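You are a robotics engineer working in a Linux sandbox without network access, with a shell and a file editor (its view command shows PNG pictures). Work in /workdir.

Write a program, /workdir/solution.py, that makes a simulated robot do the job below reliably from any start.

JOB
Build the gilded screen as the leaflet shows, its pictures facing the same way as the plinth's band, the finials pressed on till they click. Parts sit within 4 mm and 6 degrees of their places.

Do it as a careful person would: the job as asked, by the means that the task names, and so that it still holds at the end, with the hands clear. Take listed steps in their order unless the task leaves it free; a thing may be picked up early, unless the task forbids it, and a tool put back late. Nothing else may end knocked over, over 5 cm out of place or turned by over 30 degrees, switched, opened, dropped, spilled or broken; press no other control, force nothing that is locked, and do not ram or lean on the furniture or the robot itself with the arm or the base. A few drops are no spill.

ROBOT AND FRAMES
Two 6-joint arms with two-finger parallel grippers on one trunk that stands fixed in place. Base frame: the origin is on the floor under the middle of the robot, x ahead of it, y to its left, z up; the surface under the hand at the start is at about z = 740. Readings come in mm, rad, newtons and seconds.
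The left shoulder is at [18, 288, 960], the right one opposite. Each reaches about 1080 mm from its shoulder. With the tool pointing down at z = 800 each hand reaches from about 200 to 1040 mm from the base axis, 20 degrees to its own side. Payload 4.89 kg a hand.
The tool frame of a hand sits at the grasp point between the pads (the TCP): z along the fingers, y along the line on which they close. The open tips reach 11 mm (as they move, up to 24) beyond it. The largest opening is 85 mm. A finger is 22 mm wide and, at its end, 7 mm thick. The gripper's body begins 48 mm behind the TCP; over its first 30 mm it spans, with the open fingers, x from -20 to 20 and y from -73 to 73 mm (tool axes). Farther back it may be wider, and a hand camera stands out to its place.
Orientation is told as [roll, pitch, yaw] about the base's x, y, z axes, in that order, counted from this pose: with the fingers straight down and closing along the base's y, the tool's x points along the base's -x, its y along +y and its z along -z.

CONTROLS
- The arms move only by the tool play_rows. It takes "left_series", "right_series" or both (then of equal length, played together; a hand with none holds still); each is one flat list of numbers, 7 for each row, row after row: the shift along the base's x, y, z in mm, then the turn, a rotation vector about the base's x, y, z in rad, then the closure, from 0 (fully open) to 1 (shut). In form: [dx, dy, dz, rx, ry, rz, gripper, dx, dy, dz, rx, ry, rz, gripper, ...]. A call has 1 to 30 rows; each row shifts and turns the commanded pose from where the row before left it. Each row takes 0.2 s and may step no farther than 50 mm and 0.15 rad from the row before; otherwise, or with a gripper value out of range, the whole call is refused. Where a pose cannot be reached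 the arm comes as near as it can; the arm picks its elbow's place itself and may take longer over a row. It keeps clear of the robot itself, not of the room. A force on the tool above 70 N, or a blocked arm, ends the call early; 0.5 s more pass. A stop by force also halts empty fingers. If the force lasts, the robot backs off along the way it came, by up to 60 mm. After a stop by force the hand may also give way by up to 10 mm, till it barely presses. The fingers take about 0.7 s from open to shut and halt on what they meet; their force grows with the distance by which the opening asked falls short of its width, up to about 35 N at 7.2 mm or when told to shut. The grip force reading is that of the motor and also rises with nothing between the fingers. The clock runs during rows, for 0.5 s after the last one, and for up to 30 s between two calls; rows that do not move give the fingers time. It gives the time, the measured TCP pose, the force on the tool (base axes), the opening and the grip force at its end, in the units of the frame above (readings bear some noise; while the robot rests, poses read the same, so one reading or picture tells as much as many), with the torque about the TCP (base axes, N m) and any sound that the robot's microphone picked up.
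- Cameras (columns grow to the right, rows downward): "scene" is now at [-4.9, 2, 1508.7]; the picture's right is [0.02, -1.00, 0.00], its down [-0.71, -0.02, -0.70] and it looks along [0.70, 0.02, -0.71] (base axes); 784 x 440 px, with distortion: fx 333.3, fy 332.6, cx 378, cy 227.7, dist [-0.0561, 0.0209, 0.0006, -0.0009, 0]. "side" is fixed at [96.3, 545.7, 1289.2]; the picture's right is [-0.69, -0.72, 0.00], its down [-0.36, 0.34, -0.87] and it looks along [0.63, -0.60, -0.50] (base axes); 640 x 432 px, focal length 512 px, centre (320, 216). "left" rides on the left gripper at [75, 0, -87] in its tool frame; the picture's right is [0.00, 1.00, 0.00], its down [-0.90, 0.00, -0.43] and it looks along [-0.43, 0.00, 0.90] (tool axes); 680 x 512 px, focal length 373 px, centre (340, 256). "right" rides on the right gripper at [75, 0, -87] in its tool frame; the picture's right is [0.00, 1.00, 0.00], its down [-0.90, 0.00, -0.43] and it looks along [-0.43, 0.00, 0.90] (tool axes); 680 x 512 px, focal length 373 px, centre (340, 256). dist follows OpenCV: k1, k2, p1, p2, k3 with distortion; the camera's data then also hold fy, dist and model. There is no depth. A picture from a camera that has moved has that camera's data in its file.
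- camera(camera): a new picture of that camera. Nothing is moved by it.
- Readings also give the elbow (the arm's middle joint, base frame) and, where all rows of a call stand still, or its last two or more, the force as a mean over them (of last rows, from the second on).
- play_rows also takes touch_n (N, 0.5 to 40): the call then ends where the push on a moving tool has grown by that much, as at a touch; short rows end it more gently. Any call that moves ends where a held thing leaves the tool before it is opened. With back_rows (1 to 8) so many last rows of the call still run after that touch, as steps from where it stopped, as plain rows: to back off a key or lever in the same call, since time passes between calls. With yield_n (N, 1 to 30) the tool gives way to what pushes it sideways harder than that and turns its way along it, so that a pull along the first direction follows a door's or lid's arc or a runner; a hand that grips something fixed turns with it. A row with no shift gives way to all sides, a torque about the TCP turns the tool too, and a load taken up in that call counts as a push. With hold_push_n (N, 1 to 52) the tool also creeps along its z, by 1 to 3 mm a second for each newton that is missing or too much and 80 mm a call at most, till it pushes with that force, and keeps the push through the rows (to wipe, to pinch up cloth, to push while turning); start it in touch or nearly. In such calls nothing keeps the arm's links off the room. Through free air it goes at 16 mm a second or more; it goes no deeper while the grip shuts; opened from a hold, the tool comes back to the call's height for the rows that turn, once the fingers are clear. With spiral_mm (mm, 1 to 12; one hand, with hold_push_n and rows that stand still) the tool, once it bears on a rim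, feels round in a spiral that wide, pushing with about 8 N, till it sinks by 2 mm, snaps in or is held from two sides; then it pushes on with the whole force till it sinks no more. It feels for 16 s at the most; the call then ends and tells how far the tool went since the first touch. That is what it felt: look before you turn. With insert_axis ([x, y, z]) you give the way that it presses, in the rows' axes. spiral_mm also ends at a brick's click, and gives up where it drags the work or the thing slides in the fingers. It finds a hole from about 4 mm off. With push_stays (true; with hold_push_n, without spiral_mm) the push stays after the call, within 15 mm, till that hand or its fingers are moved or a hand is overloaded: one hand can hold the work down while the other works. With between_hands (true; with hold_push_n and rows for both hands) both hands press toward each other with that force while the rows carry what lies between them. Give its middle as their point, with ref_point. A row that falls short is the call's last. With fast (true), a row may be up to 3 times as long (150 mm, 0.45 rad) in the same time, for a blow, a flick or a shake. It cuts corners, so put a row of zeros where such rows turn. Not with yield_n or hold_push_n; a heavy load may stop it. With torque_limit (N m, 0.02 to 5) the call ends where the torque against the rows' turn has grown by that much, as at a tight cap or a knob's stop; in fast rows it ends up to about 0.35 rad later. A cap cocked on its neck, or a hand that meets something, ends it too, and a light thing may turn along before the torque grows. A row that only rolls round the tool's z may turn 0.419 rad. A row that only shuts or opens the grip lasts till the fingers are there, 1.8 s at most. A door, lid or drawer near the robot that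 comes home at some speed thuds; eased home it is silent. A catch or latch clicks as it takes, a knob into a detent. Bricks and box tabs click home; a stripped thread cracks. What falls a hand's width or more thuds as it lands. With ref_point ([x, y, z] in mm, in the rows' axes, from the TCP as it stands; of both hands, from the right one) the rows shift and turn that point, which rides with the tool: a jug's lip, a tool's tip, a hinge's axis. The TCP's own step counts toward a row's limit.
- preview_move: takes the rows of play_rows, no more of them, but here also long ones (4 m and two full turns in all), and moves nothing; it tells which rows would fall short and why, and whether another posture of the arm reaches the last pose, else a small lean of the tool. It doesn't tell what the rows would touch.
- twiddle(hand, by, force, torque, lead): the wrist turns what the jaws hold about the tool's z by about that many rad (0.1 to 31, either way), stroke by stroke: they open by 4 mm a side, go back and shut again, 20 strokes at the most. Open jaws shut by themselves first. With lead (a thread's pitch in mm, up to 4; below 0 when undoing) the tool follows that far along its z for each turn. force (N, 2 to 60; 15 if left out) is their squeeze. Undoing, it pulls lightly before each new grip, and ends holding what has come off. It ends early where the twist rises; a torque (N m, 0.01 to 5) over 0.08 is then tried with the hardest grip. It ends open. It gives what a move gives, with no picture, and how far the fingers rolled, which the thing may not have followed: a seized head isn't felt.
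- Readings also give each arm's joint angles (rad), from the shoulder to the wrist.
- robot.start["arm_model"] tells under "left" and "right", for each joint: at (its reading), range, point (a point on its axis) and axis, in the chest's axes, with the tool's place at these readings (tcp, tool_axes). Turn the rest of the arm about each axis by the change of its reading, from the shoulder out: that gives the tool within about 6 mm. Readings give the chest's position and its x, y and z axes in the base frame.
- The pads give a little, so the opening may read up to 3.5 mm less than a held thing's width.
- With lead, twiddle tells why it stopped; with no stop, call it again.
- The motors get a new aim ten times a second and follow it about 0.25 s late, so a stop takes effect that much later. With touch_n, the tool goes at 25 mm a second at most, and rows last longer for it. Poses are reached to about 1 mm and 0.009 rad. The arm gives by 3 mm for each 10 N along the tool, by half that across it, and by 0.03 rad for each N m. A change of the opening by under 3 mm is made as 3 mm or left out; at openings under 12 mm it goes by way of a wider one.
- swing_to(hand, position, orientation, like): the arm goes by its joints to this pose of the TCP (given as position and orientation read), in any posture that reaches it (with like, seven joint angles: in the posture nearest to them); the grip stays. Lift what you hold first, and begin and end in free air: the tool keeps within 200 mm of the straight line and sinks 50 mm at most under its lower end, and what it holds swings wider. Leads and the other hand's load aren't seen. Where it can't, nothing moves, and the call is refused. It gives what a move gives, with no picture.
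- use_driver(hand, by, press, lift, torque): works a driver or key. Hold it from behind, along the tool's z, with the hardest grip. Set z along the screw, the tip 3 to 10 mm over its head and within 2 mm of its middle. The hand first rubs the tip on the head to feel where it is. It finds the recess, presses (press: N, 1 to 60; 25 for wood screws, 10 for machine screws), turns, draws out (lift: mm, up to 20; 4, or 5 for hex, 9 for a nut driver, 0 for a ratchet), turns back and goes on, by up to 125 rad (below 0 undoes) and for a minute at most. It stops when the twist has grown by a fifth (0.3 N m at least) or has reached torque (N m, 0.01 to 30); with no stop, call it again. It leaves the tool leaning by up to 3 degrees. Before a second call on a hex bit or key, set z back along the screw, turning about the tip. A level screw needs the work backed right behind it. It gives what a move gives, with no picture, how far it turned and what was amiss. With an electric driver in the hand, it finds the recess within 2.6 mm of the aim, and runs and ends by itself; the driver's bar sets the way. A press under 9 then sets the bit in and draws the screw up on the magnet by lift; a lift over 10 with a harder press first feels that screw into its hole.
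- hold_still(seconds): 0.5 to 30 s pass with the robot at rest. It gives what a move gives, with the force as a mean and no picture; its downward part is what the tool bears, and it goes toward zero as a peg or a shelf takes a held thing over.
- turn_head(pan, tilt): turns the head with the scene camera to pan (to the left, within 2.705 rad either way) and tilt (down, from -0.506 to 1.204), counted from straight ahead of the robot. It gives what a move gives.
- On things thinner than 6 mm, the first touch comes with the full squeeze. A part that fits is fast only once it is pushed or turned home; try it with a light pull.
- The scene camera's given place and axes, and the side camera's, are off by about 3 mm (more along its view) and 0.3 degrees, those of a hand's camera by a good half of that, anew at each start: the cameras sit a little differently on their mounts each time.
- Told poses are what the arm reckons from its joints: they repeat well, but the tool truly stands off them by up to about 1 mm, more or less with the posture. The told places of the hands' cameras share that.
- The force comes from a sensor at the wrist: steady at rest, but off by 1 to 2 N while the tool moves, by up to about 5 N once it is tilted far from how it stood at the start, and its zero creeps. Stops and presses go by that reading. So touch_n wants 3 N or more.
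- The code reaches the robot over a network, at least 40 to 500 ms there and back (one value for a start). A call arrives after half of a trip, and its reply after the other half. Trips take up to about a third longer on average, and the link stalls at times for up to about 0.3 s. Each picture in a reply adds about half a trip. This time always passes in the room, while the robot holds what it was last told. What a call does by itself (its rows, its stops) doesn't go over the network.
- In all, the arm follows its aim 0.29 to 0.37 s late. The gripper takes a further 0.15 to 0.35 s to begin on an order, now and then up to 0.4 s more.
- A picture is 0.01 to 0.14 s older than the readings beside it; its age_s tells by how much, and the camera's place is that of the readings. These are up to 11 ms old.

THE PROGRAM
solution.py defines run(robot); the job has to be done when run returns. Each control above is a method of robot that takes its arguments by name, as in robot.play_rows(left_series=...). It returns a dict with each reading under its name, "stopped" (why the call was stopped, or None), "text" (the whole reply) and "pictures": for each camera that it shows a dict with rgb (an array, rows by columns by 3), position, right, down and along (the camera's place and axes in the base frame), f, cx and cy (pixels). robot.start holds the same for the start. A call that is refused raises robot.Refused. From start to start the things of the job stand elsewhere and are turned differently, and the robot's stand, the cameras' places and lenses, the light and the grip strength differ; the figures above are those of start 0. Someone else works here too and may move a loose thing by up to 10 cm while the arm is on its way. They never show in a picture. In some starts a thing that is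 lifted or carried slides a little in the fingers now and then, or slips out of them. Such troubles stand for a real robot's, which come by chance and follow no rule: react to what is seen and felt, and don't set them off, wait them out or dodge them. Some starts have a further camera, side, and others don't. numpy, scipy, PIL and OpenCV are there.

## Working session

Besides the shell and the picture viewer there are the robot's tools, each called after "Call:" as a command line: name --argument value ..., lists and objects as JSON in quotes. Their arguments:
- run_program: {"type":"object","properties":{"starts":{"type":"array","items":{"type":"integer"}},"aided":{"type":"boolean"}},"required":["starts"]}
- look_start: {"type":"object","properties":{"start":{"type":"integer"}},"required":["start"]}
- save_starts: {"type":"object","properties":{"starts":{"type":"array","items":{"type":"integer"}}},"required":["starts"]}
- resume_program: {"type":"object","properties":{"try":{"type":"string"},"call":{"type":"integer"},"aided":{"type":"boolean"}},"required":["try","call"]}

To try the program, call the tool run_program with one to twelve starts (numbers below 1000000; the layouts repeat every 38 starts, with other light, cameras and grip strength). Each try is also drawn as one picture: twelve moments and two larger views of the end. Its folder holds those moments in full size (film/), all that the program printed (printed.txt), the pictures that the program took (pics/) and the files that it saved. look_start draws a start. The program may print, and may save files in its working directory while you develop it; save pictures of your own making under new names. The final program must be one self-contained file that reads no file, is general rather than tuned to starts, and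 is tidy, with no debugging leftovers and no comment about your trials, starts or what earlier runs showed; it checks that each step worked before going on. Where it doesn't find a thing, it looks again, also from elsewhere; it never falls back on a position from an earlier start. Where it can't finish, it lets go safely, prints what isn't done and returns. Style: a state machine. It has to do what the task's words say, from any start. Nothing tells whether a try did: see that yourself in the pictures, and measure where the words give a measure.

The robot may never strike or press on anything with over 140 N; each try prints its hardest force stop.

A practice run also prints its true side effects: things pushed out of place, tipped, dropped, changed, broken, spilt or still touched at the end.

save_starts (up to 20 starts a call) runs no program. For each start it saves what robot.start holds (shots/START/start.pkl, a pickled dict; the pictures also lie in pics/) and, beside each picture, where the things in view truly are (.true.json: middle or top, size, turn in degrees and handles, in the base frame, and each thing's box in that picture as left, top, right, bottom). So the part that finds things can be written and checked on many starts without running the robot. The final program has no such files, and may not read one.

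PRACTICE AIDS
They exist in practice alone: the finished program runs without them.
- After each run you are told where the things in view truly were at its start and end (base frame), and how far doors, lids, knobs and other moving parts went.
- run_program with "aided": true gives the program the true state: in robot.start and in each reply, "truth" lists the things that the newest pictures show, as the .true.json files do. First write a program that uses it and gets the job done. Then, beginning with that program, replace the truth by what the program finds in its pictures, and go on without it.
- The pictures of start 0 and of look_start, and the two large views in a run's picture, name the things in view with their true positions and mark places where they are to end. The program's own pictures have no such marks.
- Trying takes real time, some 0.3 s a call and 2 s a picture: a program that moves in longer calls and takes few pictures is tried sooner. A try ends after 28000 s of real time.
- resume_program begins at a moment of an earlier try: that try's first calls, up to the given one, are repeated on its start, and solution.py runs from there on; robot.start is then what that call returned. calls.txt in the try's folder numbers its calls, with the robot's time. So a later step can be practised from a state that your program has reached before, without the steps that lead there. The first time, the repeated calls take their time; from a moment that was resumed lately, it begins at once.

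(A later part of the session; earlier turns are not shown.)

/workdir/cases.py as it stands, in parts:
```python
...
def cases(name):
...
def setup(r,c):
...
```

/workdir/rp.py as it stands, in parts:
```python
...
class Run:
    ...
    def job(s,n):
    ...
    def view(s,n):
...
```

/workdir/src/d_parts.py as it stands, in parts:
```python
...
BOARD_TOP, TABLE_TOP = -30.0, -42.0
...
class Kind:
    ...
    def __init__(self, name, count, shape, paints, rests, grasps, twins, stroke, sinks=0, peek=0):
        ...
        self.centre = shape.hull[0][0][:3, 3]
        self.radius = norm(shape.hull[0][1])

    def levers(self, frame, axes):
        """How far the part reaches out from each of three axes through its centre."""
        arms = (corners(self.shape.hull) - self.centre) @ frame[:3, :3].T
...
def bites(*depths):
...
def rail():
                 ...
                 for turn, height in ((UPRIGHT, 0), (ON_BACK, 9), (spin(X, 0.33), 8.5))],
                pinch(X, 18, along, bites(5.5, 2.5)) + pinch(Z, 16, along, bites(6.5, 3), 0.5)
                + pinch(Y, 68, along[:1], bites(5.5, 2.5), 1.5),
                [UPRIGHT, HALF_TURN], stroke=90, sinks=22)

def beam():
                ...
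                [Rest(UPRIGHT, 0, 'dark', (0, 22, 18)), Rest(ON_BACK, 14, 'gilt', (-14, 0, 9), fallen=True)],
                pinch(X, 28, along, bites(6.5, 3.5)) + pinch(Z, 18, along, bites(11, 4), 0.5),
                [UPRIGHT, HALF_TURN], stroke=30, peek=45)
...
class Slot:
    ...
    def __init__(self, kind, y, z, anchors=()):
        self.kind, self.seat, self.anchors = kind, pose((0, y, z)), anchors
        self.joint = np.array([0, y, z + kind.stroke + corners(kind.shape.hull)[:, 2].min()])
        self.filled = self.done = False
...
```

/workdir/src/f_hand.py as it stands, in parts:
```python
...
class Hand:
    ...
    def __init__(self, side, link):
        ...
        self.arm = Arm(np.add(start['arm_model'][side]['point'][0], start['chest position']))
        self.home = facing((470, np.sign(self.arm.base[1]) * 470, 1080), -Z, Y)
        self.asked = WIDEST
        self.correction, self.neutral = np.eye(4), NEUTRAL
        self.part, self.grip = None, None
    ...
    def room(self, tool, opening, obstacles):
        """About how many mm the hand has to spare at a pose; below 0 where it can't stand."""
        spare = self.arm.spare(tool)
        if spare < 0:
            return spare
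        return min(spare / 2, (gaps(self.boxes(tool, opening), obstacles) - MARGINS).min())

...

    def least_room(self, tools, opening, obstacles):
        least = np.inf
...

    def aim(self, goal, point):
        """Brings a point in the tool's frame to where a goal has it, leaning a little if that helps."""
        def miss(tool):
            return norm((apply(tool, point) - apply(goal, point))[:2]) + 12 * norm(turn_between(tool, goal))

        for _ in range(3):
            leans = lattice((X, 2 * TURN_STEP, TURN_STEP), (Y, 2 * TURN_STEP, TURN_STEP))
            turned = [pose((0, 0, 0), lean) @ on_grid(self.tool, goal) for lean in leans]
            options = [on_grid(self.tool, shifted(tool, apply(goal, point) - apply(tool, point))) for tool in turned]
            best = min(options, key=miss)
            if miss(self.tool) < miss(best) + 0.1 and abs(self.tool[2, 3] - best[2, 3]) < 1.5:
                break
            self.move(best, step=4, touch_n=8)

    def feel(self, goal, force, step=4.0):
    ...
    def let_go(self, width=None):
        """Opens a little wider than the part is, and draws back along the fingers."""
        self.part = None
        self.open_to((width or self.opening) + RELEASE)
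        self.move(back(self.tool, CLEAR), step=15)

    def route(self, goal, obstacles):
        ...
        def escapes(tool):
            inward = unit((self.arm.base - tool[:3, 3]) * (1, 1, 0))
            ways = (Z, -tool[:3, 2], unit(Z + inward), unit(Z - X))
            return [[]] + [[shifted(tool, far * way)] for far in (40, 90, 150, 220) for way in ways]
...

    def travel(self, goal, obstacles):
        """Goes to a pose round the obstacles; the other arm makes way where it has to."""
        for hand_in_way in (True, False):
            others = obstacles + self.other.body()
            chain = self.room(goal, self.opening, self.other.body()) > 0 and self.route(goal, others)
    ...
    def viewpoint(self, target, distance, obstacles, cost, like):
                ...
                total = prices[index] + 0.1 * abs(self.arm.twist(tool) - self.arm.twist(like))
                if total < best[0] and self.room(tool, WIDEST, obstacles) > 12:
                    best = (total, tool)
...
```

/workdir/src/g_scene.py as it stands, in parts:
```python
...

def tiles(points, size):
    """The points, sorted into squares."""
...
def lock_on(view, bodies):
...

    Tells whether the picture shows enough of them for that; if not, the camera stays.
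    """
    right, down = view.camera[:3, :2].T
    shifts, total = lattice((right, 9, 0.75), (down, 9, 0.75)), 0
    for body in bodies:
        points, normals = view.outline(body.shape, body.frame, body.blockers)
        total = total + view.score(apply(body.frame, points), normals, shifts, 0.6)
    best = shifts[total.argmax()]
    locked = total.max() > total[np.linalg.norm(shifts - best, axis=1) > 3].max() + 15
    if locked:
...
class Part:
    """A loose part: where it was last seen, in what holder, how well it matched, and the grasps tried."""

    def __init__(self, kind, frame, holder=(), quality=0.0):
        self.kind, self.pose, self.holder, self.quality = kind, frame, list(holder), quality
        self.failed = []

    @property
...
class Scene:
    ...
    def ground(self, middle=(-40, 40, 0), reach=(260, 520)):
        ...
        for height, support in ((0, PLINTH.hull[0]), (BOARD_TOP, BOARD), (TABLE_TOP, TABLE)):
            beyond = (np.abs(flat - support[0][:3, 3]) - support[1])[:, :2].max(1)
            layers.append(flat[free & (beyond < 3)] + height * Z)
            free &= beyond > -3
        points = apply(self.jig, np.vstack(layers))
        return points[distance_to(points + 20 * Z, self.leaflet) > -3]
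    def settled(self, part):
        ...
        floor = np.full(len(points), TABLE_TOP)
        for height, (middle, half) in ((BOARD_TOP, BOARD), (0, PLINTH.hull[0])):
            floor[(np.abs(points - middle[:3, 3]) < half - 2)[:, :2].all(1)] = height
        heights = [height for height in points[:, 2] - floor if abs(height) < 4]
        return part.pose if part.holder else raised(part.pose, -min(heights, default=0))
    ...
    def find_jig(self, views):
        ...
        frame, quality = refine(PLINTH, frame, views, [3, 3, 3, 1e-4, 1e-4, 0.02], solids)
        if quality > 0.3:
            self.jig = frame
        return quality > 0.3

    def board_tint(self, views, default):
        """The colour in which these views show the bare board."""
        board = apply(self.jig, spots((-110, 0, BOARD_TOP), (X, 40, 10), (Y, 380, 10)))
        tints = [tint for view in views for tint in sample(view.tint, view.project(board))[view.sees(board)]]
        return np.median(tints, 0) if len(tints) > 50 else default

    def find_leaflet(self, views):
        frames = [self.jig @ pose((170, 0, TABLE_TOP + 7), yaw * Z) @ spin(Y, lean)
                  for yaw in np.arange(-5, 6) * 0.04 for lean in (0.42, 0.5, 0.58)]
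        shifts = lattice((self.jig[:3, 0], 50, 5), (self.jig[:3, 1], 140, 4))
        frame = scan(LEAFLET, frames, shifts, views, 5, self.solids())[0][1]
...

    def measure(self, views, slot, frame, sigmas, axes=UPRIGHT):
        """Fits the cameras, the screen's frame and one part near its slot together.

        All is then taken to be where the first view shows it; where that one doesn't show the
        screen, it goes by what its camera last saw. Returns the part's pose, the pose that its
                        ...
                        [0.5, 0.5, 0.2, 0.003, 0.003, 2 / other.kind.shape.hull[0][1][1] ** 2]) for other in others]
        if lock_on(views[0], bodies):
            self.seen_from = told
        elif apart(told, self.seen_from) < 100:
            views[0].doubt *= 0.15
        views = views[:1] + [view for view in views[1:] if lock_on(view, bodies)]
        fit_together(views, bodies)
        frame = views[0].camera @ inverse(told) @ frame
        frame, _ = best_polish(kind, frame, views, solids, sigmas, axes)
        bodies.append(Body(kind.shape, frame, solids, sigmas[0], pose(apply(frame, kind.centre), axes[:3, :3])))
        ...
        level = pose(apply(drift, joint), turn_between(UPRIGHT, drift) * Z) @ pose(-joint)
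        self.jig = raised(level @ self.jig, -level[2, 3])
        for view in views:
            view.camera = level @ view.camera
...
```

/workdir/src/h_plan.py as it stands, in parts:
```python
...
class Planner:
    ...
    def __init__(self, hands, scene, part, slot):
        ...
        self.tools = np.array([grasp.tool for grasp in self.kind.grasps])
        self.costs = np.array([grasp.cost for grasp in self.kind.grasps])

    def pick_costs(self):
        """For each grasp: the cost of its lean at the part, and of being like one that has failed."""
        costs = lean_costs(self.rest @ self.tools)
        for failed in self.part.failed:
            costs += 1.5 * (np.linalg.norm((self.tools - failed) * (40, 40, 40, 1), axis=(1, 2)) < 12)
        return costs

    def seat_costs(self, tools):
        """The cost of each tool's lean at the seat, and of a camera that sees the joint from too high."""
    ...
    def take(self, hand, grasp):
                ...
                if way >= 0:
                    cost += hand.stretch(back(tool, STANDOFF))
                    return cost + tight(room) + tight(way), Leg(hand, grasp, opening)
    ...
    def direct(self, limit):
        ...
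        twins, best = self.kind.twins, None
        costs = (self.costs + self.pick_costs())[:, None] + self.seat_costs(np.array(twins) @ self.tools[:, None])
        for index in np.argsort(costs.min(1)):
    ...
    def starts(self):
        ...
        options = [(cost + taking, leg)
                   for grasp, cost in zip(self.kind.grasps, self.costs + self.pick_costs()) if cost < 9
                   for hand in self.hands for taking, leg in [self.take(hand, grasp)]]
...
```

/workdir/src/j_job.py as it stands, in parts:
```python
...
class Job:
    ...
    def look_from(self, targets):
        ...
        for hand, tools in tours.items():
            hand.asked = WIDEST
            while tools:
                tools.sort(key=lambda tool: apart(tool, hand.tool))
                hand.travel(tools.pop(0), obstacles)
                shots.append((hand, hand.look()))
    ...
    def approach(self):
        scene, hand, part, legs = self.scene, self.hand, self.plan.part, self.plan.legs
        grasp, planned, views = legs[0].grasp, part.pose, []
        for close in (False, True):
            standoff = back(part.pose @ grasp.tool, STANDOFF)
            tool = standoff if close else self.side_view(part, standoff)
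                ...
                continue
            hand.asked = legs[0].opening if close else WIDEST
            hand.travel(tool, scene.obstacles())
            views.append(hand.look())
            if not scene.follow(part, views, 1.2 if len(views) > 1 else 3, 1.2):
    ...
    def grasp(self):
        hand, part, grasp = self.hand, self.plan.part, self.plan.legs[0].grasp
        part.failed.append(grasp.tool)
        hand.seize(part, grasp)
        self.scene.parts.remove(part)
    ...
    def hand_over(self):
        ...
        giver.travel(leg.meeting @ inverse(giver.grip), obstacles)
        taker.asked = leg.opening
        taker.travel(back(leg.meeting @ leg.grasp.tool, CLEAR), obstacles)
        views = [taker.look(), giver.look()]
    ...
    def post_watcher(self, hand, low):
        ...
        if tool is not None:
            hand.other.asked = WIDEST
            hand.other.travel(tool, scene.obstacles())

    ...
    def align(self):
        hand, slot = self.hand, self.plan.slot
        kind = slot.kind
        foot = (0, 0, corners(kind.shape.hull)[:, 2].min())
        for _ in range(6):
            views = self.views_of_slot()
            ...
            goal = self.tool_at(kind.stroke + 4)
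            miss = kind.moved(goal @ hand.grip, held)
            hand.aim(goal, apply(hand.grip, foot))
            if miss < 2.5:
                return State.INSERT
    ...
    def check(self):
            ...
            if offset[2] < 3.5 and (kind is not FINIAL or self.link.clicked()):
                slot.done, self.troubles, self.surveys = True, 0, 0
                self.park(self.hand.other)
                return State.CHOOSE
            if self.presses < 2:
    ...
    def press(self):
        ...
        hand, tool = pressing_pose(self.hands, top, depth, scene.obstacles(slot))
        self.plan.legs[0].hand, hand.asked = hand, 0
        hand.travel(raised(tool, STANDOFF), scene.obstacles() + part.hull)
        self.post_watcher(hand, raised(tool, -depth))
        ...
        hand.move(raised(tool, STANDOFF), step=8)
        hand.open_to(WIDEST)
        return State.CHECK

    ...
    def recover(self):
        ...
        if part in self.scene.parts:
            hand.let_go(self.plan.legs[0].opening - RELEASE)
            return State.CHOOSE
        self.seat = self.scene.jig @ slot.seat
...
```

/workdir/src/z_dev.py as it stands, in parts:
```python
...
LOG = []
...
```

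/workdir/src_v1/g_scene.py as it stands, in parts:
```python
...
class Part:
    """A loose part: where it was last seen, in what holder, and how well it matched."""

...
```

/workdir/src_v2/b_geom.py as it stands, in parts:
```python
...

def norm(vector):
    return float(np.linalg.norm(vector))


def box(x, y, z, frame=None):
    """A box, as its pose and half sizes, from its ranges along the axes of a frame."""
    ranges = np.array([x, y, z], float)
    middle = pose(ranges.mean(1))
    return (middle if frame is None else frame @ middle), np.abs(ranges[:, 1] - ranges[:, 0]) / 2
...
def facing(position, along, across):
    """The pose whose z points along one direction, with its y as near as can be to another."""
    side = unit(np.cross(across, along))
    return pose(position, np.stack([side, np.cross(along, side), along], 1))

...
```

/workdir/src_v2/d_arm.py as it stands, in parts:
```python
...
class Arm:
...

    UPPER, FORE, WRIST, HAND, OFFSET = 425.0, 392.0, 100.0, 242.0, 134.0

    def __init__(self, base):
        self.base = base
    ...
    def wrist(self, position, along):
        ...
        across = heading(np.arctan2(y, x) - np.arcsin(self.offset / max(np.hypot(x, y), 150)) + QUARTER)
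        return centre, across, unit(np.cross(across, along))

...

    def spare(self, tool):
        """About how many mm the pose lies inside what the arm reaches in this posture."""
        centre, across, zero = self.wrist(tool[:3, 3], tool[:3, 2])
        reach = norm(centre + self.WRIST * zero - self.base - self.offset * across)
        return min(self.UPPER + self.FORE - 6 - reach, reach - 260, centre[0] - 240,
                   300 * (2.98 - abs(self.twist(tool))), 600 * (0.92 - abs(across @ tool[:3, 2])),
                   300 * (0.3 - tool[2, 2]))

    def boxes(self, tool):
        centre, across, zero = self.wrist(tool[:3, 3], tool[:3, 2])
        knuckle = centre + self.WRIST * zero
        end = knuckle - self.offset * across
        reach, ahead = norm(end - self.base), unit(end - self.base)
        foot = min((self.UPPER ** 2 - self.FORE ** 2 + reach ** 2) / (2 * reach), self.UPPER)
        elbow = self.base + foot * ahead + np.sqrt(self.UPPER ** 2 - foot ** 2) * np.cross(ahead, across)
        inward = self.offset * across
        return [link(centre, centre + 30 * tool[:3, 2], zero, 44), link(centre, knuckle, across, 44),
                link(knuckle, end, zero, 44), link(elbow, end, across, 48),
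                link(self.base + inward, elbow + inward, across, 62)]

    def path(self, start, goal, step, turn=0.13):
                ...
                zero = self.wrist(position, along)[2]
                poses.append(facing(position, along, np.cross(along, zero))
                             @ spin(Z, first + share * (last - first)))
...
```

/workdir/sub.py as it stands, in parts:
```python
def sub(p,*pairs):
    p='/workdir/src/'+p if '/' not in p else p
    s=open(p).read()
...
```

```bash
cd /workdir && cat > t43.py <<'E'
from rp import *
r=Run('016_start6')
j=r.job(682); s=j.scene
part=[p for p in s.parts if p.kind is BEAM][0]; slot=s.next_slots()[0]
print(rel(s.jig,part.pose).round(1), rel(s.jig,s.settled(part)).round(1))
print(apply(inverse(s.jig),corners(part.hull)).round())
print([(p.kind.name,apply(inverse(s.jig),p.centre).round()) for p in s.parts])
P=Planner(j.hands,s,part,slot)
costs=P.costs+P.pick_costs()
for i in np.argsort(costs)[:14]:
    g=BEAM.grasps[i]; tool=P.rest@g.tool
    for h in j.hands[:1]:
        gp=gaps(h.boxes(tool,g.width),P.obstacles)-MARGINS
        print(round(costs[i],1),g.tool[:3,3].round(),g.tool[:3,2].round(1),'spare',round(h.arm.spare(tool)),gp.round(1)[:12],P.take(h,g)[0],[P.put(h,g,t) for t in BEAM.twins])
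E
OMP_NUM_THREADS=1 python t43.py; python -c "
from t9 import truth
print([t for t in truth(6) if 'beam' in t['name']])"
```

```text
[-192.7   99.4  -41.7    0.    -0.  -180. ] [-192.7   99.4  -41.9    0.    -0.  -180. ]
[[-179.  244.  -42.]
 [-179.  244.  -24.]
 [-179.  -46.  -42.]
 [-179.  -46.  -24.]
 [-207.  244.  -42.]
 [-207.  244.  -24.]
 [-207.  -46.  -42.]
 [-207.  -46.  -24.]]
[('beam', array([-193.,   99.,  -33.])), ('finial', array([-153.,  307.,  -20.])), ('finial', array([-134.,  348.,  -21.])), ('finial', array([-126.,  231.,  -20.])), ('finial', array([-165., -116.,  -21.])), ('crest', array([ -75., -345.,   13.]))]
0.0 [ 0.  0. 26.] [ 0.  0. -1.] spare 178 [ 58.1   1.8  -5.3  23.6  41.6   1.8   6.6  35.5  53.5 107.1  94.4  91.3] inf [(np.float64(0.8510638297927682), 0), (np.float64(0.8510638297927714), 0)]
0.0 [ 0.  0. 26.] [ 0.  0. -1.] spare 178 [ 58.1   1.8   6.6  35.5  53.5   1.8  -5.3  23.6  41.6 107.1  94.4  76.9] inf [(np.float64(0.8510638297927682), 0), (np.float64(0.8510638297927714), 0)]
0.0 [ 0.  4. 26.] [ 0.  -0.3 -1. ] spare 227 [50.8 -0.9  4.5 30.2 46.8 -0.9 -5.3 18.2 34.8 93.5 76.6 95.7] inf [(np.float64(0.8510638297927675), 0), (np.float64(0.8510638297927772), 0)]
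0.0 [ 0.  4. 26.] [ 0.  -0.3 -1. ] spare 227 [50.8 -0.9 -5.3 18.2 34.8 -0.9  4.5 30.2 46.8 93.5 83.3 61.2] inf [(np.float64(0.8510638297927675), 0), (np.float64(0.8510638297927772), 0)]
0.0 [ 0. -4. 26.] [ 0.   0.3 -1. ] spare 134 [50.7 -0.9  4.5 30.1 46.7 -0.9 -5.3 18.2 34.8 86.1 83.3 48.4] inf [(np.float64(0.851063829792774), 0), (np.float64(0.8510638297927707), 0)]
0.0 [ 0. -4. 26.] [ 0.   0.3 -1. ] spare 134 [50.7 -0.9 -5.3 18.2 34.8 -0.9  4.5 30.1 46.7 86.1 72.9 95.7] inf [(np.float64(0.851063829792774), 0), (np.float64(0.8510638297927707), 0)]
0.2 [ 0.  9. 24.] [ 0.  -0.5 -0.9] spare 202 [39.4 -2.9 -5.3 11.1 25.2 -2.9  2.6 23.1 37.2 72.9 66.1 26.6] inf [(np.float64(0.851063829792765), 0), (inf, 0)]
0.2 [ 0.  9. 24.] [ 0.  -0.5 -0.9] spare 232 [39.4 -2.9  2.6 23.1 37.2 -2.9 -5.3 11.1 25.2 72.9 53.2 93.2] inf [(np.float64(0.851063829792765), 0), (inf, 0)]
0.2 [ 0. -9. 24.] [ 0.   0.5 -0.9] spare 98 [39.4 -2.9 -5.3 11.1 25.2 -2.9  2.6 23.1 37.2 54.3 47.1 93.2] inf [(inf, 0), (np.float64(0.8510638297927682), 0)]
0.2 [ 0. -9. 24.] [ 0.   0.5 -0.9] spare 98 [39.4 -2.9  2.6 23.1 37.2 -2.9 -5.3 11.1 25.2 54.3 65.3 26.5] inf [(inf, 0), (np.float64(0.8510638297927682), 0)]
0.4 [ 0. 12. 21.] [ 0.  -0.7 -0.7] spare 220 [25.  -4.1  1.1 14.9 25.5 -4.1 -5.3  2.9 13.5 46.9 26.  83.8] inf [(np.float64(1.5876144023817842), 0), (inf, None)]
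0.4 [ 0. 12. 21.] [ 0.  -0.7 -0.7] spare 153 [25.  -4.1 -5.3  2.9 13.5 -4.1  1.1 14.9 25.5 46.9 44.   0.9] inf [(inf, None), (inf, None)]
0.4 [  0. -12.  21.] [ 0.   0.7 -0.7] spare 75 [24.9 -4.1  1.  14.9 25.5 -4.1 -5.3  2.9 13.5 26.8 43.9  0.8] inf [(inf, None), (inf, None)]
0.4 [  0. -12.  21.] [ 0.   0.7 -0.7] spare 75 [24.9 -4.1 -5.3  2.9 13.5 -4.1  1.  14.9 25.5 26.8 25.9 83.8] inf [(inf, None), (np.float64(1.5876144023817849), 0)]
[{'name': 'top beam', 'centre': [472.0, 54.0, 749.0], 'size': [290.0, 28.0, 18.0], 'yaw': -90.0, 'tilt': 0, 'foot_top_z': [740.0, 758.0], 'box': [68, 69, 398, 104]}]
```

```bash
cd /workdir && cp -r src src_v3 && cat > e1.py <<'E'
from sub import sub
sub('d_arm.py',
'''    def spare(self, tool):
        """About how many mm the pose lies inside what the arm reaches in this posture."""
        centre, across, zero = self.wrist(tool[:3, 3], tool[:3, 2])
        reach = norm(centre + self.WRIST * zero - self.base - self.offset * across)
        return min(self.UPPER + self.FORE - 6 - reach, reach - 260, centre[0] - 240,
                   300 * (2.98 - abs(self.twist(tool))), 600 * (0.92 - abs(across @ tool[:3, 2])),
                   300 * (0.3 - tool[2, 2]))

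    def boxes(self, tool):
        centre, across, zero = self.wrist(tool[:3, 3], tool[:3, 2])
        knuckle = centre + self.WRIST * zero
        end = knuckle - self.offset * across
        reach, ahead = norm(end - self.base), unit(end - self.base)
        foot = min((self.UPPER ** 2 - self.FORE ** 2 + reach ** 2) / (2 * reach), self.UPPER)
        elbow = self.base + foot * ahead + np.sqrt(self.UPPER ** 2 - foot ** 2) * np.cross(ahead, across)
        inward = self.offset * across
        return [link(centre, centre + 30 * tool[:3, 2], zero, 44), link(centre, knuckle, across, 44),
                link(knuckle, end, zero, 44), link(elbow, end, across, 48),
                link(self.base + inward, elbow + inward, across, 62)]
''',
'''    def forearm(self, centre, across, zero):
        """The two ends of the forearm: at the elbow and at the wrist."""
        end = centre + self.WRIST * zero - self.offset * across
        reach, ahead = norm(end - self.base), unit(end - self.base)
        foot = min((self.UPPER ** 2 - self.FORE ** 2 + reach ** 2) / (2 * reach), self.UPPER)
        return self.base + foot * ahead + np.sqrt(self.UPPER ** 2 - foot ** 2) * cross(ahead, across), end

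    def spare(self, tool):
        """About how many mm the pose lies inside what the arm reaches in this posture."""
        centre, across, zero = self.wrist(tool[:3, 3], tool[:3, 2])
        elbow, end = self.forearm(centre, across, zero)
        reach, ahead = norm(end - self.base), cross(across, Z)
        bend = (QUARTER + np.arctan2(elbow[2] - end[2], (end - elbow) @ ahead)
                + np.arctan2(-zero[2], -zero @ ahead))
        return min(self.UPPER + self.FORE - 6 - reach, reach - 260, centre[0] - 240, 500 * (self.BEND - bend),
                   300 * (2.98 - abs(self.twist(tool))), 600 * (0.92 - abs(across @ tool[:3, 2])),
                   300 * (0.3 - tool[2, 2]))

    def boxes(self, tool):
        centre, across, zero = self.wrist(tool[:3, 3], tool[:3, 2])
        elbow, end = self.forearm(centre, across, zero)
        knuckle, inward = centre + self.WRIST * zero, self.offset * across
        return [link(centre, centre + 30 * tool[:3, 2], zero, 44), link(centre, knuckle, across, 44),
                link(knuckle, end, zero, 44), link(elbow, end, across, 48),
                link(self.base + inward, elbow + inward, across, 62)]
''',
'''    UPPER, FORE, WRIST, HAND, OFFSET = 425.0, 392.0, 100.0, 242.0, 134.0
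''','''    UPPER, FORE, WRIST, HAND, OFFSET = 425.0, 392.0, 100.0, 242.0, 134.0
    BEND = 4.74
''',
'''        return centre, across, unit(np.cross(across, along))''','''        return centre, across, unit(cross(across, along))''',
'''poses.append(facing(position, along, np.cross(along, zero))''','''poses.append(facing(position, along, cross(along, zero))''')
sub('b_geom.py','''def norm(vector):
    return float(np.linalg.norm(vector))
''','''def norm(vector):
    return float(np.linalg.norm(vector))


def cross(a, b):
    """The cross product of two single vectors; much quicker than numpy's."""
    return np.array([a[1] * b[2] - a[2] * b[1], a[2] * b[0] - a[0] * b[2], a[0] * b[1] - a[1] * b[0]])
''','''    side = unit(np.cross(across, along))
    return pose(position, np.stack([side, np.cross(along, side), along], 1))''','''    side = unit(cross(across, along))
    return pose(position, np.stack([side, cross(along, side), along], 1))''')
E
python e1.py && cat > t44.py <<'E'
from rp import *
out=[]
for nm in ('016_start8','016_start9','016_start5'):
    r=Run(nm); j=r.job(2)
    for name,rep in r.rep:
        if name!='play_rows': continue
        j.link.readings.update(rep)
        for h in j.hands:
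            t=h.tool; c,ac,z=h.arm.wrist(t[:3,3],t[:3,2]); el,end=h.arm.forearm(c,ac,z); ah=cross(ac,Z)
            b=QUARTER+np.arctan2(el[2]-end[2],(end-el)@ah)+np.arctan2(-z[2],-z@ah)
            q=h.reading('joint angles'); out.append([b-q[4],*q,h.arm.spare(t)])
out=np.array(out); print(np.abs(out[:,0]).max(), out.min(0).round(2), out.max(0).round(2))
E
OMP_NUM_THREADS=1 python t44.py
```

```text
0.02676559571010495 [-1.0000e-02 -9.9000e-01 -4.6000e-01  0.0000e+00  2.0000e-02  3.7000e-01
  5.2000e-01 -2.8000e+00 -1.3343e+02] [3.0000e-02 1.1700e+00 1.2600e+00 0.0000e+00 2.7200e+00 4.7700e+00
 2.6500e+00 2.9200e+00 2.7446e+02]
```

```bash
cd /workdir && cat > e2.py <<'E'
from sub import sub
sub('f_hand.py',
'''        self.home = facing((470, np.sign(self.arm.base[1]) * 470, 1080), -Z, Y)
        self.asked = WIDEST
''','''        self.home = facing((440, np.sign(self.arm.base[1]) * 590, 1100), -Z, Y)
        self.parked = self.boxes(self.home, WIDEST)
        self.asked = WIDEST
        self.tried = []
''',
'''        """About how many mm the hand has to spare at a pose; below 0 where it can't stand."""
''','''        """About how many mm the hand has to spare at a pose; below 0 where it can't stand.

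        The other arm's home is always kept free.
        """
''',
'''(gaps(self.boxes(tool, opening), obstacles) - MARGINS).min())''','''(gaps(self.boxes(tool, opening), obstacles + self.other.parked) - MARGINS).min())''',
'''    def least_room(self''','''    def wariness(self, tool):
        """The cost of a grasp for being like those that this hand has tried in vain."""
        return sum(2.5 * np.exp(-apart(tool, tried) / 60) for tried in self.tried)

    def least_room(self''',
'''    def aim(self, goal, point):
        """Brings a point in the tool's frame to where a goal has it, leaning a little if that helps."""
        def miss(tool):
            return norm((apply(tool, point) - apply(goal, point))[:2]) + 12 * norm(turn_between(tool, goal))

        for _ in range(3):
            leans = lattice((X, 2 * TURN_STEP, TURN_STEP), (Y, 2 * TURN_STEP, TURN_STEP))
            turned = [pose((0, 0, 0), lean) @ on_grid(self.tool, goal) for lean in leans]
            options = [on_grid(self.tool, shifted(tool, apply(goal, point) - apply(tool, point))) for tool in turned]
            best = min(options, key=miss)
            if miss(self.tool) < miss(best) + 0.1 and abs(self.tool[2, 3] - best[2, 3]) < 1.5:
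                break
            self.move(best, step=4, touch_n=8)
''','''    def aim(self, goal):
        """Brings the sole of the held part to where a goal has it, leaning a little if that helps."""
        sole = apply(self.grip, self.part.kind.sole)

        def offsets(tool):
            return apply(goal, sole) - apply(tool, sole)

        def miss(tool):
            return np.linalg.norm(offsets(tool) * (1, 1, 0.2), axis=1).max() + 15 * norm(turn_between(tool, goal))

        for _ in range(3):
            leans = lattice((X, TURN_STEP, TURN_STEP), (Y, TURN_STEP, TURN_STEP))
            turned = [pose(turn=lean) @ on_grid(self.tool, goal) for lean in leans]
            best = min((on_grid(self.tool, shifted(tool, offsets(tool).mean(0))) for tool in turned), key=miss)
            if miss(self.tool) < miss(best) + 0.3:
                break
            self.move(best, step=4, touch_n=8)
''',
'''        """Opens a little wider than the part is, and draws back along the fingers."""
        self.part = None
        self.open_to((width or self.opening) + RELEASE)
        self.move(back(self.tool, CLEAR), step=15)
''','''        """Opens a little wider than the part is, and draws back along the fingers as far as the arm allows."""
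        self.part = None
        self.open_to((width or self.opening) + RELEASE)
        way = (back(self.tool, far) for far in np.linspace(0, CLEAR, 6)[1:])
        self.play(list(itertools.takewhile(lambda tool: self.arm.spare(tool) > -10, way)))
''',
'''    def travel(self, goal, obstacles):
        """Goes to a pose round the obstacles; the other arm makes way where it has to."""
        for hand_in_way in (True, False):
''','''    def spread(self, opening, obstacles):
        """Sets the empty fingers to an opening, at the nearest place where they have room for that."""
        widths, others = np.linspace(self.opening, opening, 4), obstacles + self.other.body()
        places = (back(self.tool, 0), back(self.tool, 50), raised(self.tool, 80), raised(self.tool, 160))
        self.travel(next((place for place in places if all(self.room(place, width, others) > 2 for width in widths)),
                         self.home), obstacles)
        self.open_to(opening)

    def travel(self, goal, obstacles, opening=None):
        """Goes to a pose round the obstacles, with an opening; the other arm makes way where it has to."""
        if opening is not None and abs(opening - self.asked) > 1:
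            self.spread(opening, obstacles)
        if apart(self.tool, goal) < 1:
            return None
        for hand_in_way in (True, False):
''',
'''if total < best[0] and self.room(tool, WIDEST, obstacles) > 12:''','''if total < best[0] and all(self.room(tool, opening, obstacles) > 12 for opening in (WIDEST, 40)):''')
sub('d_parts.py',
'''        self.radius = norm(shape.hull[0][1])
''','''        self.radius = norm(shape.hull[0][1])
        points = corners(shape.hull)
        self.sole = points[points[:, 2] < points[:, 2].min() + 1]
''',
'''z + kind.stroke + corners(kind.shape.hull)[:, 2].min()])''','''z + kind.stroke + kind.sole[0, 2]])''',
'''pinch(X, 28, along, bites(6.5, 3.5))''','''pinch(X, 28, along, bites(6.5, 3.5, 0, -4.2))''',
'''pinch(X, 18, along, bites(5.5, 2.5)) + pinch(Z, 16, along, bites(6.5, 3), 0.5)
                + pinch(Y, 68, along[:1], bites(5.5, 2.5), 1.5)''','''pinch(X, 18, along, bites(5.5, 2.5, -1)) + pinch(Z, 16, along, bites(6.5, 3, 0), 0.5)
                + pinch(Y, 68, along[:1], bites(5.5, 2.5, -1), 1.5)''')
sub('h_plan.py',
'''    def pick_costs(self):
        """For each grasp: the cost of its lean at the part, and of being like one that has failed."""
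        costs = lean_costs(self.rest @ self.tools)
        for failed in self.part.failed:
            costs += 1.5 * (np.linalg.norm((self.tools - failed) * (40, 40, 40, 1), axis=(1, 2)) < 12)
        return costs

''','',
'''        self.costs = np.array([grasp.cost for grasp in self.kind.grasps])
''','''        self.costs = np.array([grasp.cost for grasp in self.kind.grasps])
        self.pick_costs = self.costs + lean_costs(self.rest @ self.tools)
''',
'''cost += hand.stretch(back(tool, STANDOFF))''','''cost += hand.stretch(back(tool, STANDOFF)) + hand.wariness(tool)''',
'''(self.costs + self.pick_costs())[:, None]''','''self.pick_costs[:, None]''',
'''self.costs + self.pick_costs()) if''','''self.pick_costs) if''')
sub('g_scene.py',
'''    """A loose part: where it was last seen, in what holder, how well it matched, and the grasps tried."""''','''    """A loose part: where it was last seen, in what holder, and how well it matched."""''',
'''        self.failed = []
''','',
'''        if quality > 0.3:
            self.jig = frame
        return quality > 0.3
''','''        if quality > 0.3:
            self.move_jig(frame)
        return quality > 0.3

    def move_jig(self, frame):
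        """Notes the jig's pose; where the board has been pushed, what rests on it has gone along."""
        if apart(self.jig, frame) > 6:
            way = frame @ inverse(self.jig)
            for part in self.parts:
                if distance_to(part.centre[None], placed(self.jig, [BOARD]))[0] < part.centre[2] - self.jig[2, 3] + 31:
                    part.pose = way @ part.pose
            self.holders = placed(way, self.holders)
        self.jig, self.seen_from = frame, UPRIGHT
''')
sub('j_job.py',
'''            hand.asked = WIDEST
            while tools:
                tools.sort(key=lambda tool: apart(tool, hand.tool))
                hand.travel(tools.pop(0), obstacles)''','''            while tools:
                tools.sort(key=lambda tool: apart(tool, hand.tool))
                hand.travel(tools.pop(0), obstacles, WIDEST)''',
'''        grasp, planned, views = legs[0].grasp, part.pose, []
''','''        grasp, planned, views = legs[0].grasp, part.pose, []
        hand.tried.append(part.pose @ grasp.tool)
''',
'''            hand.asked = legs[0].opening if close else WIDEST
            hand.travel(tool, scene.obstacles())
''','''            hand.travel(tool, scene.obstacles(), legs[0].opening if close else WIDEST)
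''',
'''        part.failed.append(grasp.tool)
''','',
'''        taker.asked = leg.opening
        taker.travel(back(leg.meeting @ leg.grasp.tool, CLEAR), obstacles)''','''        taker.travel(back(leg.meeting @ leg.grasp.tool, CLEAR), obstacles, leg.opening)''',
'''            hand.other.asked = WIDEST
            hand.other.travel(tool, scene.obstacles())''','''            hand.other.travel(tool, scene.obstacles(), WIDEST)''',
'''        kind = slot.kind
        foot = (0, 0, corners(kind.shape.hull)[:, 2].min())
''','''        kind = slot.kind
''',
'''            miss = kind.moved(goal @ hand.grip, held)
            hand.aim(goal, apply(hand.grip, foot))
            if miss < 2.5:''','''            miss = np.linalg.norm(apply(goal @ hand.grip, kind.sole) - apply(held, kind.sole), axis=1).max()
            hand.aim(goal)
            if miss < 2.5:''',
'''                slot.done, self.troubles, self.surveys = True, 0, 0
''','''                slot.done, self.troubles, self.surveys = True, 0, 0
                self.hand.tried, self.hand.other.tried = [], []
''',
'''        self.plan.legs[0].hand, hand.asked = hand, 0
        hand.travel(raised(tool, STANDOFF), scene.obstacles() + part.hull)''','''        self.plan.legs[0].hand = hand
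        hand.travel(raised(tool, STANDOFF), scene.obstacles() + part.hull, 0)''',
'''        hand.open_to(WIDEST)
        return State.CHECK''','''        hand.spread(WIDEST, scene.obstacles() + part.hull)
        return State.CHECK''',
'''            hand.let_go(self.plan.legs[0].opening - RELEASE)
            return State.CHOOSE''','''            if gaps(placed(hand.tool, finger_boxes(hand.opening)), part.hull).min() < 15:
                hand.let_go(self.plan.legs[0].opening - RELEASE)
            return State.CHOOSE''')
E
python e2.py && grep -n "asked" src/j_job.py
```

```text
181:        hand.asked = legs[0].opening
372:        if not hand.other.part and hand.other.asked == 0:
```

```bash
cd /workdir && cat cases.py t39.py
```

```text
"""measure() cases from a recorded run's log"""
from rp import *
import re,ast
def cases(name):
    r=Run(name); out=[]; state=None; cams=[]; plan=None
    for l in open(r.dir+'/log.txt'):
        if l[0].isupper(): state=l.split()[0]; cams=[]
        m=re.match(r'   #(\d+) (\w+)',l)
        if m: cams=cams+[int(m[1])] if m[2]=='camera' else []
        m=re.match(r'  plan (.*) (-?[\d.]+) cost .*?\] (\[\(.*)',l)
        if m:
            leg=ast.literal_eval(m[3])[-1]; k=KN[m[1]]
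            if leg[2] is not None:
                plan=(k,float(m[2]),leg[0],[g for g in k.grasps if abs(g.width-leg[1])<.1 and np.abs(g.tool[:3,3]-leg[3]).max()<.11 and np.abs(g.tool[:3,2]-leg[4]).max()<.011])
        if l.startswith('  measure') and plan: out.append((state,cams,plan,l.strip())); cams=[]
    return r,out
def setup(r,c):
    state,cams,(k,y,side,gs),line=c
    j=r.job(cams[0]); s=j.scene; hand=j.hands[side=='right']
    slot=[x for st in s.steps for x in st if x.kind is k and abs(x.seat[1,3]-y)<1][0]; seat=s.jig@slot.seat
    views=[r.view(n) for n in cams]
    _,g,tw=min(((apart(pose(turn=(hand.tool@inverse(g.tool))[:3,:3]),pose(turn=(seat@tw)[:3,:3])),g,tw) for g in gs for tw in k.twins),key=lambda e:e[0])
    if state=='ALIGN': return s,(views,slot,hand.tool@inverse(g.tool),[k.slack(1),k.slack(3)],hand.tool),tw
    slot.filled=True
    return s,(views,slot,seat@tw,[[1,1,3,.02,.02,.02],[1,1,k.stroke/2,.02,.02,.02]]),tw
from cases import *
import rp as RP
for name in sys.argv[1:]:
    r,cs=cases(name); n=0
    for c in cs:
        if c[2][0] not in (BEAM,CREST): continue
        n+=1
        if n>7 and c[2][0] is BEAM and c[0]=='ALIGN': continue
        s,a,tw=setup(r,c); del RP.LOG[:]
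        s.measure(*a); print(name[4:],c[0][:2],c[2][0].name[:5],c[1][0],' '.join(RP.LOG))
```

```bash
cd /workdir && cat > e3.py <<'E'
from sub import sub
sub('g_scene.py',
'''    Tells whether the picture shows enough of them for that; if not, the camera stays.
    """
    right, down = view.camera[:3, :2].T
    shifts, total = lattice((right, 9, 0.75), (down, 9, 0.75)), 0
''','''    Tells whether the picture shows enough of them for that; if not, the camera stays.
    A far shift has to match clearly better than a near one.
    """
    right, down = view.camera[:3, :2].T
    shifts, total = lattice((right, 27, 0.75), (down, 27, 0.75)), 0
''',
'''    best = shifts[total.argmax()]
    locked''','''    total = total * np.interp(np.linalg.norm(shifts, axis=1), (9, 13), (1, 0.75))
    best = shifts[total.argmax()]
    locked''',
'''    def measure(self, views, slot, frame, sigmas, axes=UPRIGHT):
        """Fits the cameras, the screen's frame and one part near its slot together.

        All is then''','''    def measure(self, views, slot, frame, sigmas, tool=None):
        """Fits the cameras, the screen's frame and one part near its slot together.

        The part is in the fingers if the pose of a tool is given. All is then''',
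'''        if lock_on(views[0], bodies):
            self.seen_from = told
        elif apart(told, self.seen_from) < 100:
            views[0].doubt *= 0.15
        views = views[:1] + [view for view in views[1:] if lock_on(view, bodies)]
        fit_together(views, bodies)
        frame = views[0].camera @ inverse(told) @ frame
''','''        for view in views[1:]:
            before = view.eye
            if not lock_on(view, bodies):
                views = views[:1]
            elif norm(view.eye - before) > 7:
                views[0].camera, self.seen_from = shifted(told, view.eye - before), UPRIGHT
        if lock_on(views[0], bodies):
            self.seen_from = told
        elif apart(told, self.seen_from) < 100:
            views[0].doubt *= 0.15
        fit_together(views, bodies)
        frame, axes = (frame, UPRIGHT) if tool is None else (views[0].camera @ inverse(told) @ frame, tool)
''',
'''        self.jig = raised(level @ self.jig, -level[2, 3])
''','''        self.move_jig(raised(level @ self.jig, -level[2, 3]))
''',
'''            self.move_jig(frame)
        return''','''            self.move_jig(frame)
            self.seen_from = UPRIGHT
        return''',
'''                if distance_to(part.centre[None], placed(self.jig, [BOARD]))[0] < part.centre[2] - self.jig[2, 3] + 31:
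''','''                if inward(apply(inverse(self.jig), part.centre), BOARD) > 0:
''',
'''        self.jig, self.seen_from = frame, UPRIGHT
''','''        self.jig = frame
''',
'''            beyond = (np.abs(flat - support[0][:3, 3]) - support[1])[:, :2].max(1)
            layers.append(flat[free & (beyond < 3)] + height * Z)
            free &= beyond > -3
''','''            layers.append(flat[free & (inward(flat, support) > -3)] + height * Z)
            free &= inward(flat, support) < 3
''',
'''        for height, (middle, half) in ((BOARD_TOP, BOARD), (0, PLINTH.hull[0])):
            floor[(np.abs(points - middle[:3, 3]) < half - 2)[:, :2].all(1)] = height
''','''        for height, support in ((BOARD_TOP, BOARD), (0, PLINTH.hull[0])):
            floor[inward(points, support) > 2] = height
''',
'''def tiles(points, size):''','''def inward(points, support):
    """How far points lie within the outline of an upright box, seen from above."""
    middle, half = support
    return (half - np.abs(points - middle[:3, 3]))[..., :2].min(-1)


def tiles(points, size):''')
E
python e3.py && python - <<'E'
import re
s=open('/workdir/src/g_scene.py').read()
a=s.index('        The part is in the fingers if'); b=s.index('        """',a)
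s=s[:a]+'''        The part is in the fingers if the pose of a tool is given. All is then taken to be where the
        first view shows it; where that one doesn't show the screen, it goes by what its camera last
        saw. Returns the part's pose, the pose that its anchors leave for it, and the share of its
        edges that match.
'''+s[b:]
open('/workdir/src/g_scene.py','w').write(s)
for f,pairs in (('f_hand.py',[("            inward = unit((self.arm.base - tool[:3, 3]) * (1, 1, 0))\n            ways = (Z, -tool[:3, 2], unit(Z + inward), unit(Z - X))","            homeward = unit((self.arm.base - tool[:3, 3]) * (1, 1, 0))\n            ways = (Z, -tool[:3, 2], unit(Z + homeward), unit(Z - X))")]),
  ('d_arm.py',[("knuckle, inward = centre","knuckle, aside = centre"),("link(self.base + inward, elbow + inward, across, 62)","link(self.base + aside, elbow + aside, across, 62)")])):
    s=open('/workdir/src/'+f).read()
    for a,b in pairs: assert a in s; s=s.replace(a,b)
    open('/workdir/src/'+f,'w').write(s)
E
cat > t45.py <<'E'
from cases import *
import rp as RP
name=sys.argv[1]; lo,hi=int(sys.argv[2]),int(sys.argv[3]); 
r,cs=cases(name)
for c in cs:
    if not lo<=c[1][0]<=hi: continue
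    s,a,tw=setup(r,c); del RP.LOG[:]
    s.measure(*a); print(c[0][:2],c[2][0].name[:5],c[1][0],' '.join(RP.LOG)[:230]); print('      old',c[3][:130])
E
OMP_NUM_THREADS=1 python t45.py 016_start7 50 135
```

```text
AL post 51   measure 2 q 0.6 off [-0.4 1.0 31.2 -0.1 -0.1 -0.0] moved [-0.3 0.7 -1.6 -0.1 0.3 0.0] anchor [0.0 0.0] jig [713.4 -46.7 782.0 -0.0] 1s
      old measure 2 q 0.6 off [-0.4 1.0 31.2 -0.1 -0.1 -0.0] moved [-0.3 0.7 -1.6 -0.1 0.3 0.0] anchor [0.0 0.0] jig [713.4 -46.7 782.0 -0.0
AL post 55   measure 2 q 0.62 off [0.3 0.3 23.0 -0.2 0.2 -0.1] moved [-0.3 -1.1 -2.3 0.0 0.2 -0.1] anchor [0.0 0.0] jig [713.5 -45.3 782.0 -0.1] 1s
      old measure 2 q 0.55 off [0.2 0.1 23.6 -0.2 0.3 -0.2] moved [0.1 1.6 -0.4 0.1 -0.2 -0.1] anchor [0.0 0.0] jig [713.4 -48.5 782.0 -0.1]
CH post 61   measure 2 q 0.69 off [0.3 -0.2 0.5 0.1 0.1 -0.5] moved [0.9 -1.4 -2.1 -0.1 -0.1 -0.5] anchor [0.0 0.0] jig [713.5 -43.4 782.0 -0.0] 0s
      old measure 2 q 0.69 off [0.3 -0.3 0.4 0.2 0.1 -0.5] moved [-0.4 -4.8 -0.1 -0.2 -0.1 -0.5] anchor [0.0 0.0] jig [713.5 -43.4 782.0 -0.
AL post 76   measure 2 q 0.66 off [-0.0 -1.3 32.6 -0.1 0.3 -0.1] moved [0.8 0.4 -0.7 -0.1 -0.3 0.0] anchor [0.0 0.0] jig [713.4 -43.0 782.0 0.1] 1s
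      old measure 2 q 0.66 off [-0.0 -1.3 32.6 -0.1 0.3 -0.1] moved [-0.8 -0.4 -0.7 0.1 0.3 0.0] anchor [0.0 0.0] jig [713.4 -43.0 782.0 0.1
AL post 81   measure 2 q 0.67 off [-0.1 -0.3 23.7 0.3 -0.3 -0.4] moved [0.4 0.1 -0.8 -0.0 -0.2 -0.1] anchor [0.0 0.0] jig [713.6 -42.9 782.0 0.2] 1s
      old measure 2 q 0.67 off [-0.1 -0.4 23.7 0.3 -0.3 -0.5] moved [0.4 0.2 -0.1 -0.1 -0.1 -0.2] anchor [0.0 0.0] jig [713.6 -42.9 782.0 0.
CH post 90   measure 2 q 0.65 off [0.1 -0.3 0.3 0.1 0.1 -0.3] moved [0.1 0.2 -1.5 0.1 0.1 -0.1] anchor [0.0 0.0] jig [713.4 -43.0 782.0 0.1] 1s
      old measure 2 q 0.65 off [0.1 -0.2 0.3 0.1 0.1 -0.4] moved [-0.2 -0.2 0.6 0.1 0.1 -0.4] anchor [0.0 0.0] jig [713.3 -43.0 782.0 0.2] 1
AL post 124   measure 2 q 0.67 off [-0.0 13.3 33.7 -0.0 -0.1 0.0] moved [0.5 -0.4 0.4 -0.1 -0.2 -0.3] anchor [0.0 0.0] jig [714.2 -56.6 782.0 -0.2] 1s
      old measure 2 q 0.48 off [0.6 -0.7 31.3 0.4 -0.2 0.0] moved [-0.5 -0.1 -0.4 0.5 0.1 0.1] anchor [0.0 0.0] jig [714.0 -43.1 782.0 0.2] 
AL post 129   measure 2 q 0.67 off [-0.1 13.2 25.6 -1.0 0.8 0.1] moved [0.3 -0.2 0.2 -0.0 -0.2 -0.2] anchor [0.0 0.0] jig [714.3 -56.7 782.0 -0.2] 1s
      old measure 2 q 0.51 off [0.5 -1.0 23.3 -0.7 0.7 0.2] moved [0.3 -0.3 -0.1 -0.3 0.1 0.2] anchor [-0.0 -0.0] jig [714.0 -43.1 782.0 0.1
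AL post 132   measure 2 q 0.66 off [-0.9 14.4 26.6 -0.4 -0.3 -0.4] moved [0.2 -0.1 0.5 -0.1 -0.1 -0.7] anchor [0.0 0.0] jig [714.3 -56.6 782.0 -0.2] 1s
      old measure 2 q 0.52 off [-0.7 0.6 23.8 0.2 -0.4 0.1] moved [0.0 -0.3 -0.5 0.4 -0.1 -0.1] anchor [0.0 0.0] jig [714.5 -43.7 782.0 0.1]
```

```bash
cd /workdir && cat t24.py | head -30; ls v/found*; cat t21.py | head -30
```

```text
from rp import *
from t9 import truth
import cProfile,pstats
NM={'grooved post':'post','short green panel':'green panel','gilded rail':'rail','top beam':'beam','sun crest':'crest','acorn finial':'finial'}
MID={'post':70,'crest':20,'finial':17.5}
def setup(name):
    r=Run(name); s=int(r.dir.split('start')[1])%38; j=r.job(1); st=r.R['start']; first=min(r.R['snaps'])
    snap=r.R['snaps'][first]; V=[]; S=[]
    for n in r.files:
        if 2<n<=first:
            side=list(r.rep[n-1][1]['pictures'])[0]; v=r.view(n)
            if side=='scene': S=[v]; continue
            i=int(side=='right'); v.camera=v.told@snap['hands'][i][0]; v.neutral=snap['hands'][i][1]; V.append(v)
    sc=Scene(refine(PLINTH,snap['jig'],V,[3,3,3,1e-4,1e-4,.02])[0]); sc.leaflet=snap['leaflet']
    return r,s,sc,V
def survey(name):
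    r,s,sc,V=setup(name); g=sc.ground(); T=truth(s); out=f'{s} n{len(V)}:'
    for k in KINDS:
        t=time.time(); sc.search(k,[x for x in k.rests if not x.fallen],V,g); ch=[p for p in sc.parts if p.kind is k]; tr=np.array([t['centre'] for t in T if NM.get(t['name'],t['name'])==k.name]+[[0,0,0]])
        d=[np.linalg.norm(tr-apply(p.pose,(0,0,MID.get(k.name,k.centre[2]))),axis=1).min() for p in ch]
        out+=f" {k.name[:2]}{'' if len(ch)==k.count else '!%d'%len(ch)} q{100*min([p.quality for p in ch]+[1]):.0f} d{(min if k is FINIAL else max)(d or [0]):.1f} {time.time()-t:.0f}s|"
    pickle.dump((sc.jig,sc.leaflet,sc.holders,[(p.kind.name,p.pose) for p in sc.parts]),open(f'v/found{s}.pkl','wb'))
    import resource
    return out+f' {resource.getrusage(0).ru_maxrss//1024}MB'
if __name__=='__main__':
    if sys.argv[1]=='prof':
        cProfile.run('print(survey(sys.argv[2]))','v/prof'); pstats.Stats('v/prof').sort_stats('tottime').print_stats(12)
    else:
        from multiprocessing import Pool
        cv2.setNumThreads(1)
v/found0.pkl
v/found1.pkl
v/found10.pkl
v/found13.pkl
v/found2.pkl
v/found20.pkl
v/found25.pkl
v/found3.pkl
v/found37.pkl
v/found4.pkl
v/found5.pkl
v/found6.pkl
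v/found7.pkl
from dv import *
K={k.name:k for k in KINDS}
def world(s):
    st=pickle.load(open(f'shots/{s}/start.pkl','rb'))
    class R: start=st
    link=Link(R); hands=[Hand(x,link) for x in('left','right')]; hands[0].other,hands[1].other=hands[1],hands[0]
    jig,leaf,hold,parts=pickle.load(open(f'v/found{s}.pkl','rb')); sc=Scene(jig); sc.leaflet=leaf; sc.holders=hold; sc.parts=[Part(K[n],p) for n,p in parts]
    return sc,hands
def go(s):
    sc,hands=world(s); out=f'--- {s} {sc.jig[:2,3].round()}\n'
    j=Job.__new__(Job); j.hands=hands; j.scene=sc; j.troubles=0; j.surveys=9
    while sc.next_slots():
        t=time.time(); r=j.choose(); best=j.plan
        if not best:
            slot=sc.next_slots()[0]; slot.filled=True; out+=f"{slot.kind.name[:4]}{slot.seat[1,3]:+.0f} NONE {time.time()-t:.0f}s| "; continue
        slot=best.slot; slot.filled=True; sc.parts.remove(best.part); l=best.legs[0]; a=best.part.pose@l.grasp.tool; b=sc.jig@slot.seat@best.twin@best.legs[-1].grasp.tool
        if len(best.legs)>1 or best.cost>5 or time.time()-t>15: out+=f"{slot.kind.name[:4]}{slot.seat[1,3]:+.0f} {'>'.join(l.hand.side[0]+'%.0f'%l.grasp.width for l in best.legs)} c{best.cost:.1f} {np.degrees(np.arccos(-a[2,2])):.0f}/{np.degrees(np.arccos(-b[2,2])):.0f} s{best.sink} {time.time()-t:.0f}s| "
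    return out
if __name__=='__main__':
    from multiprocessing import Pool
    for o in Pool(2).imap(go,[int(a) for a in sys.argv[1:]]): print(o)
```

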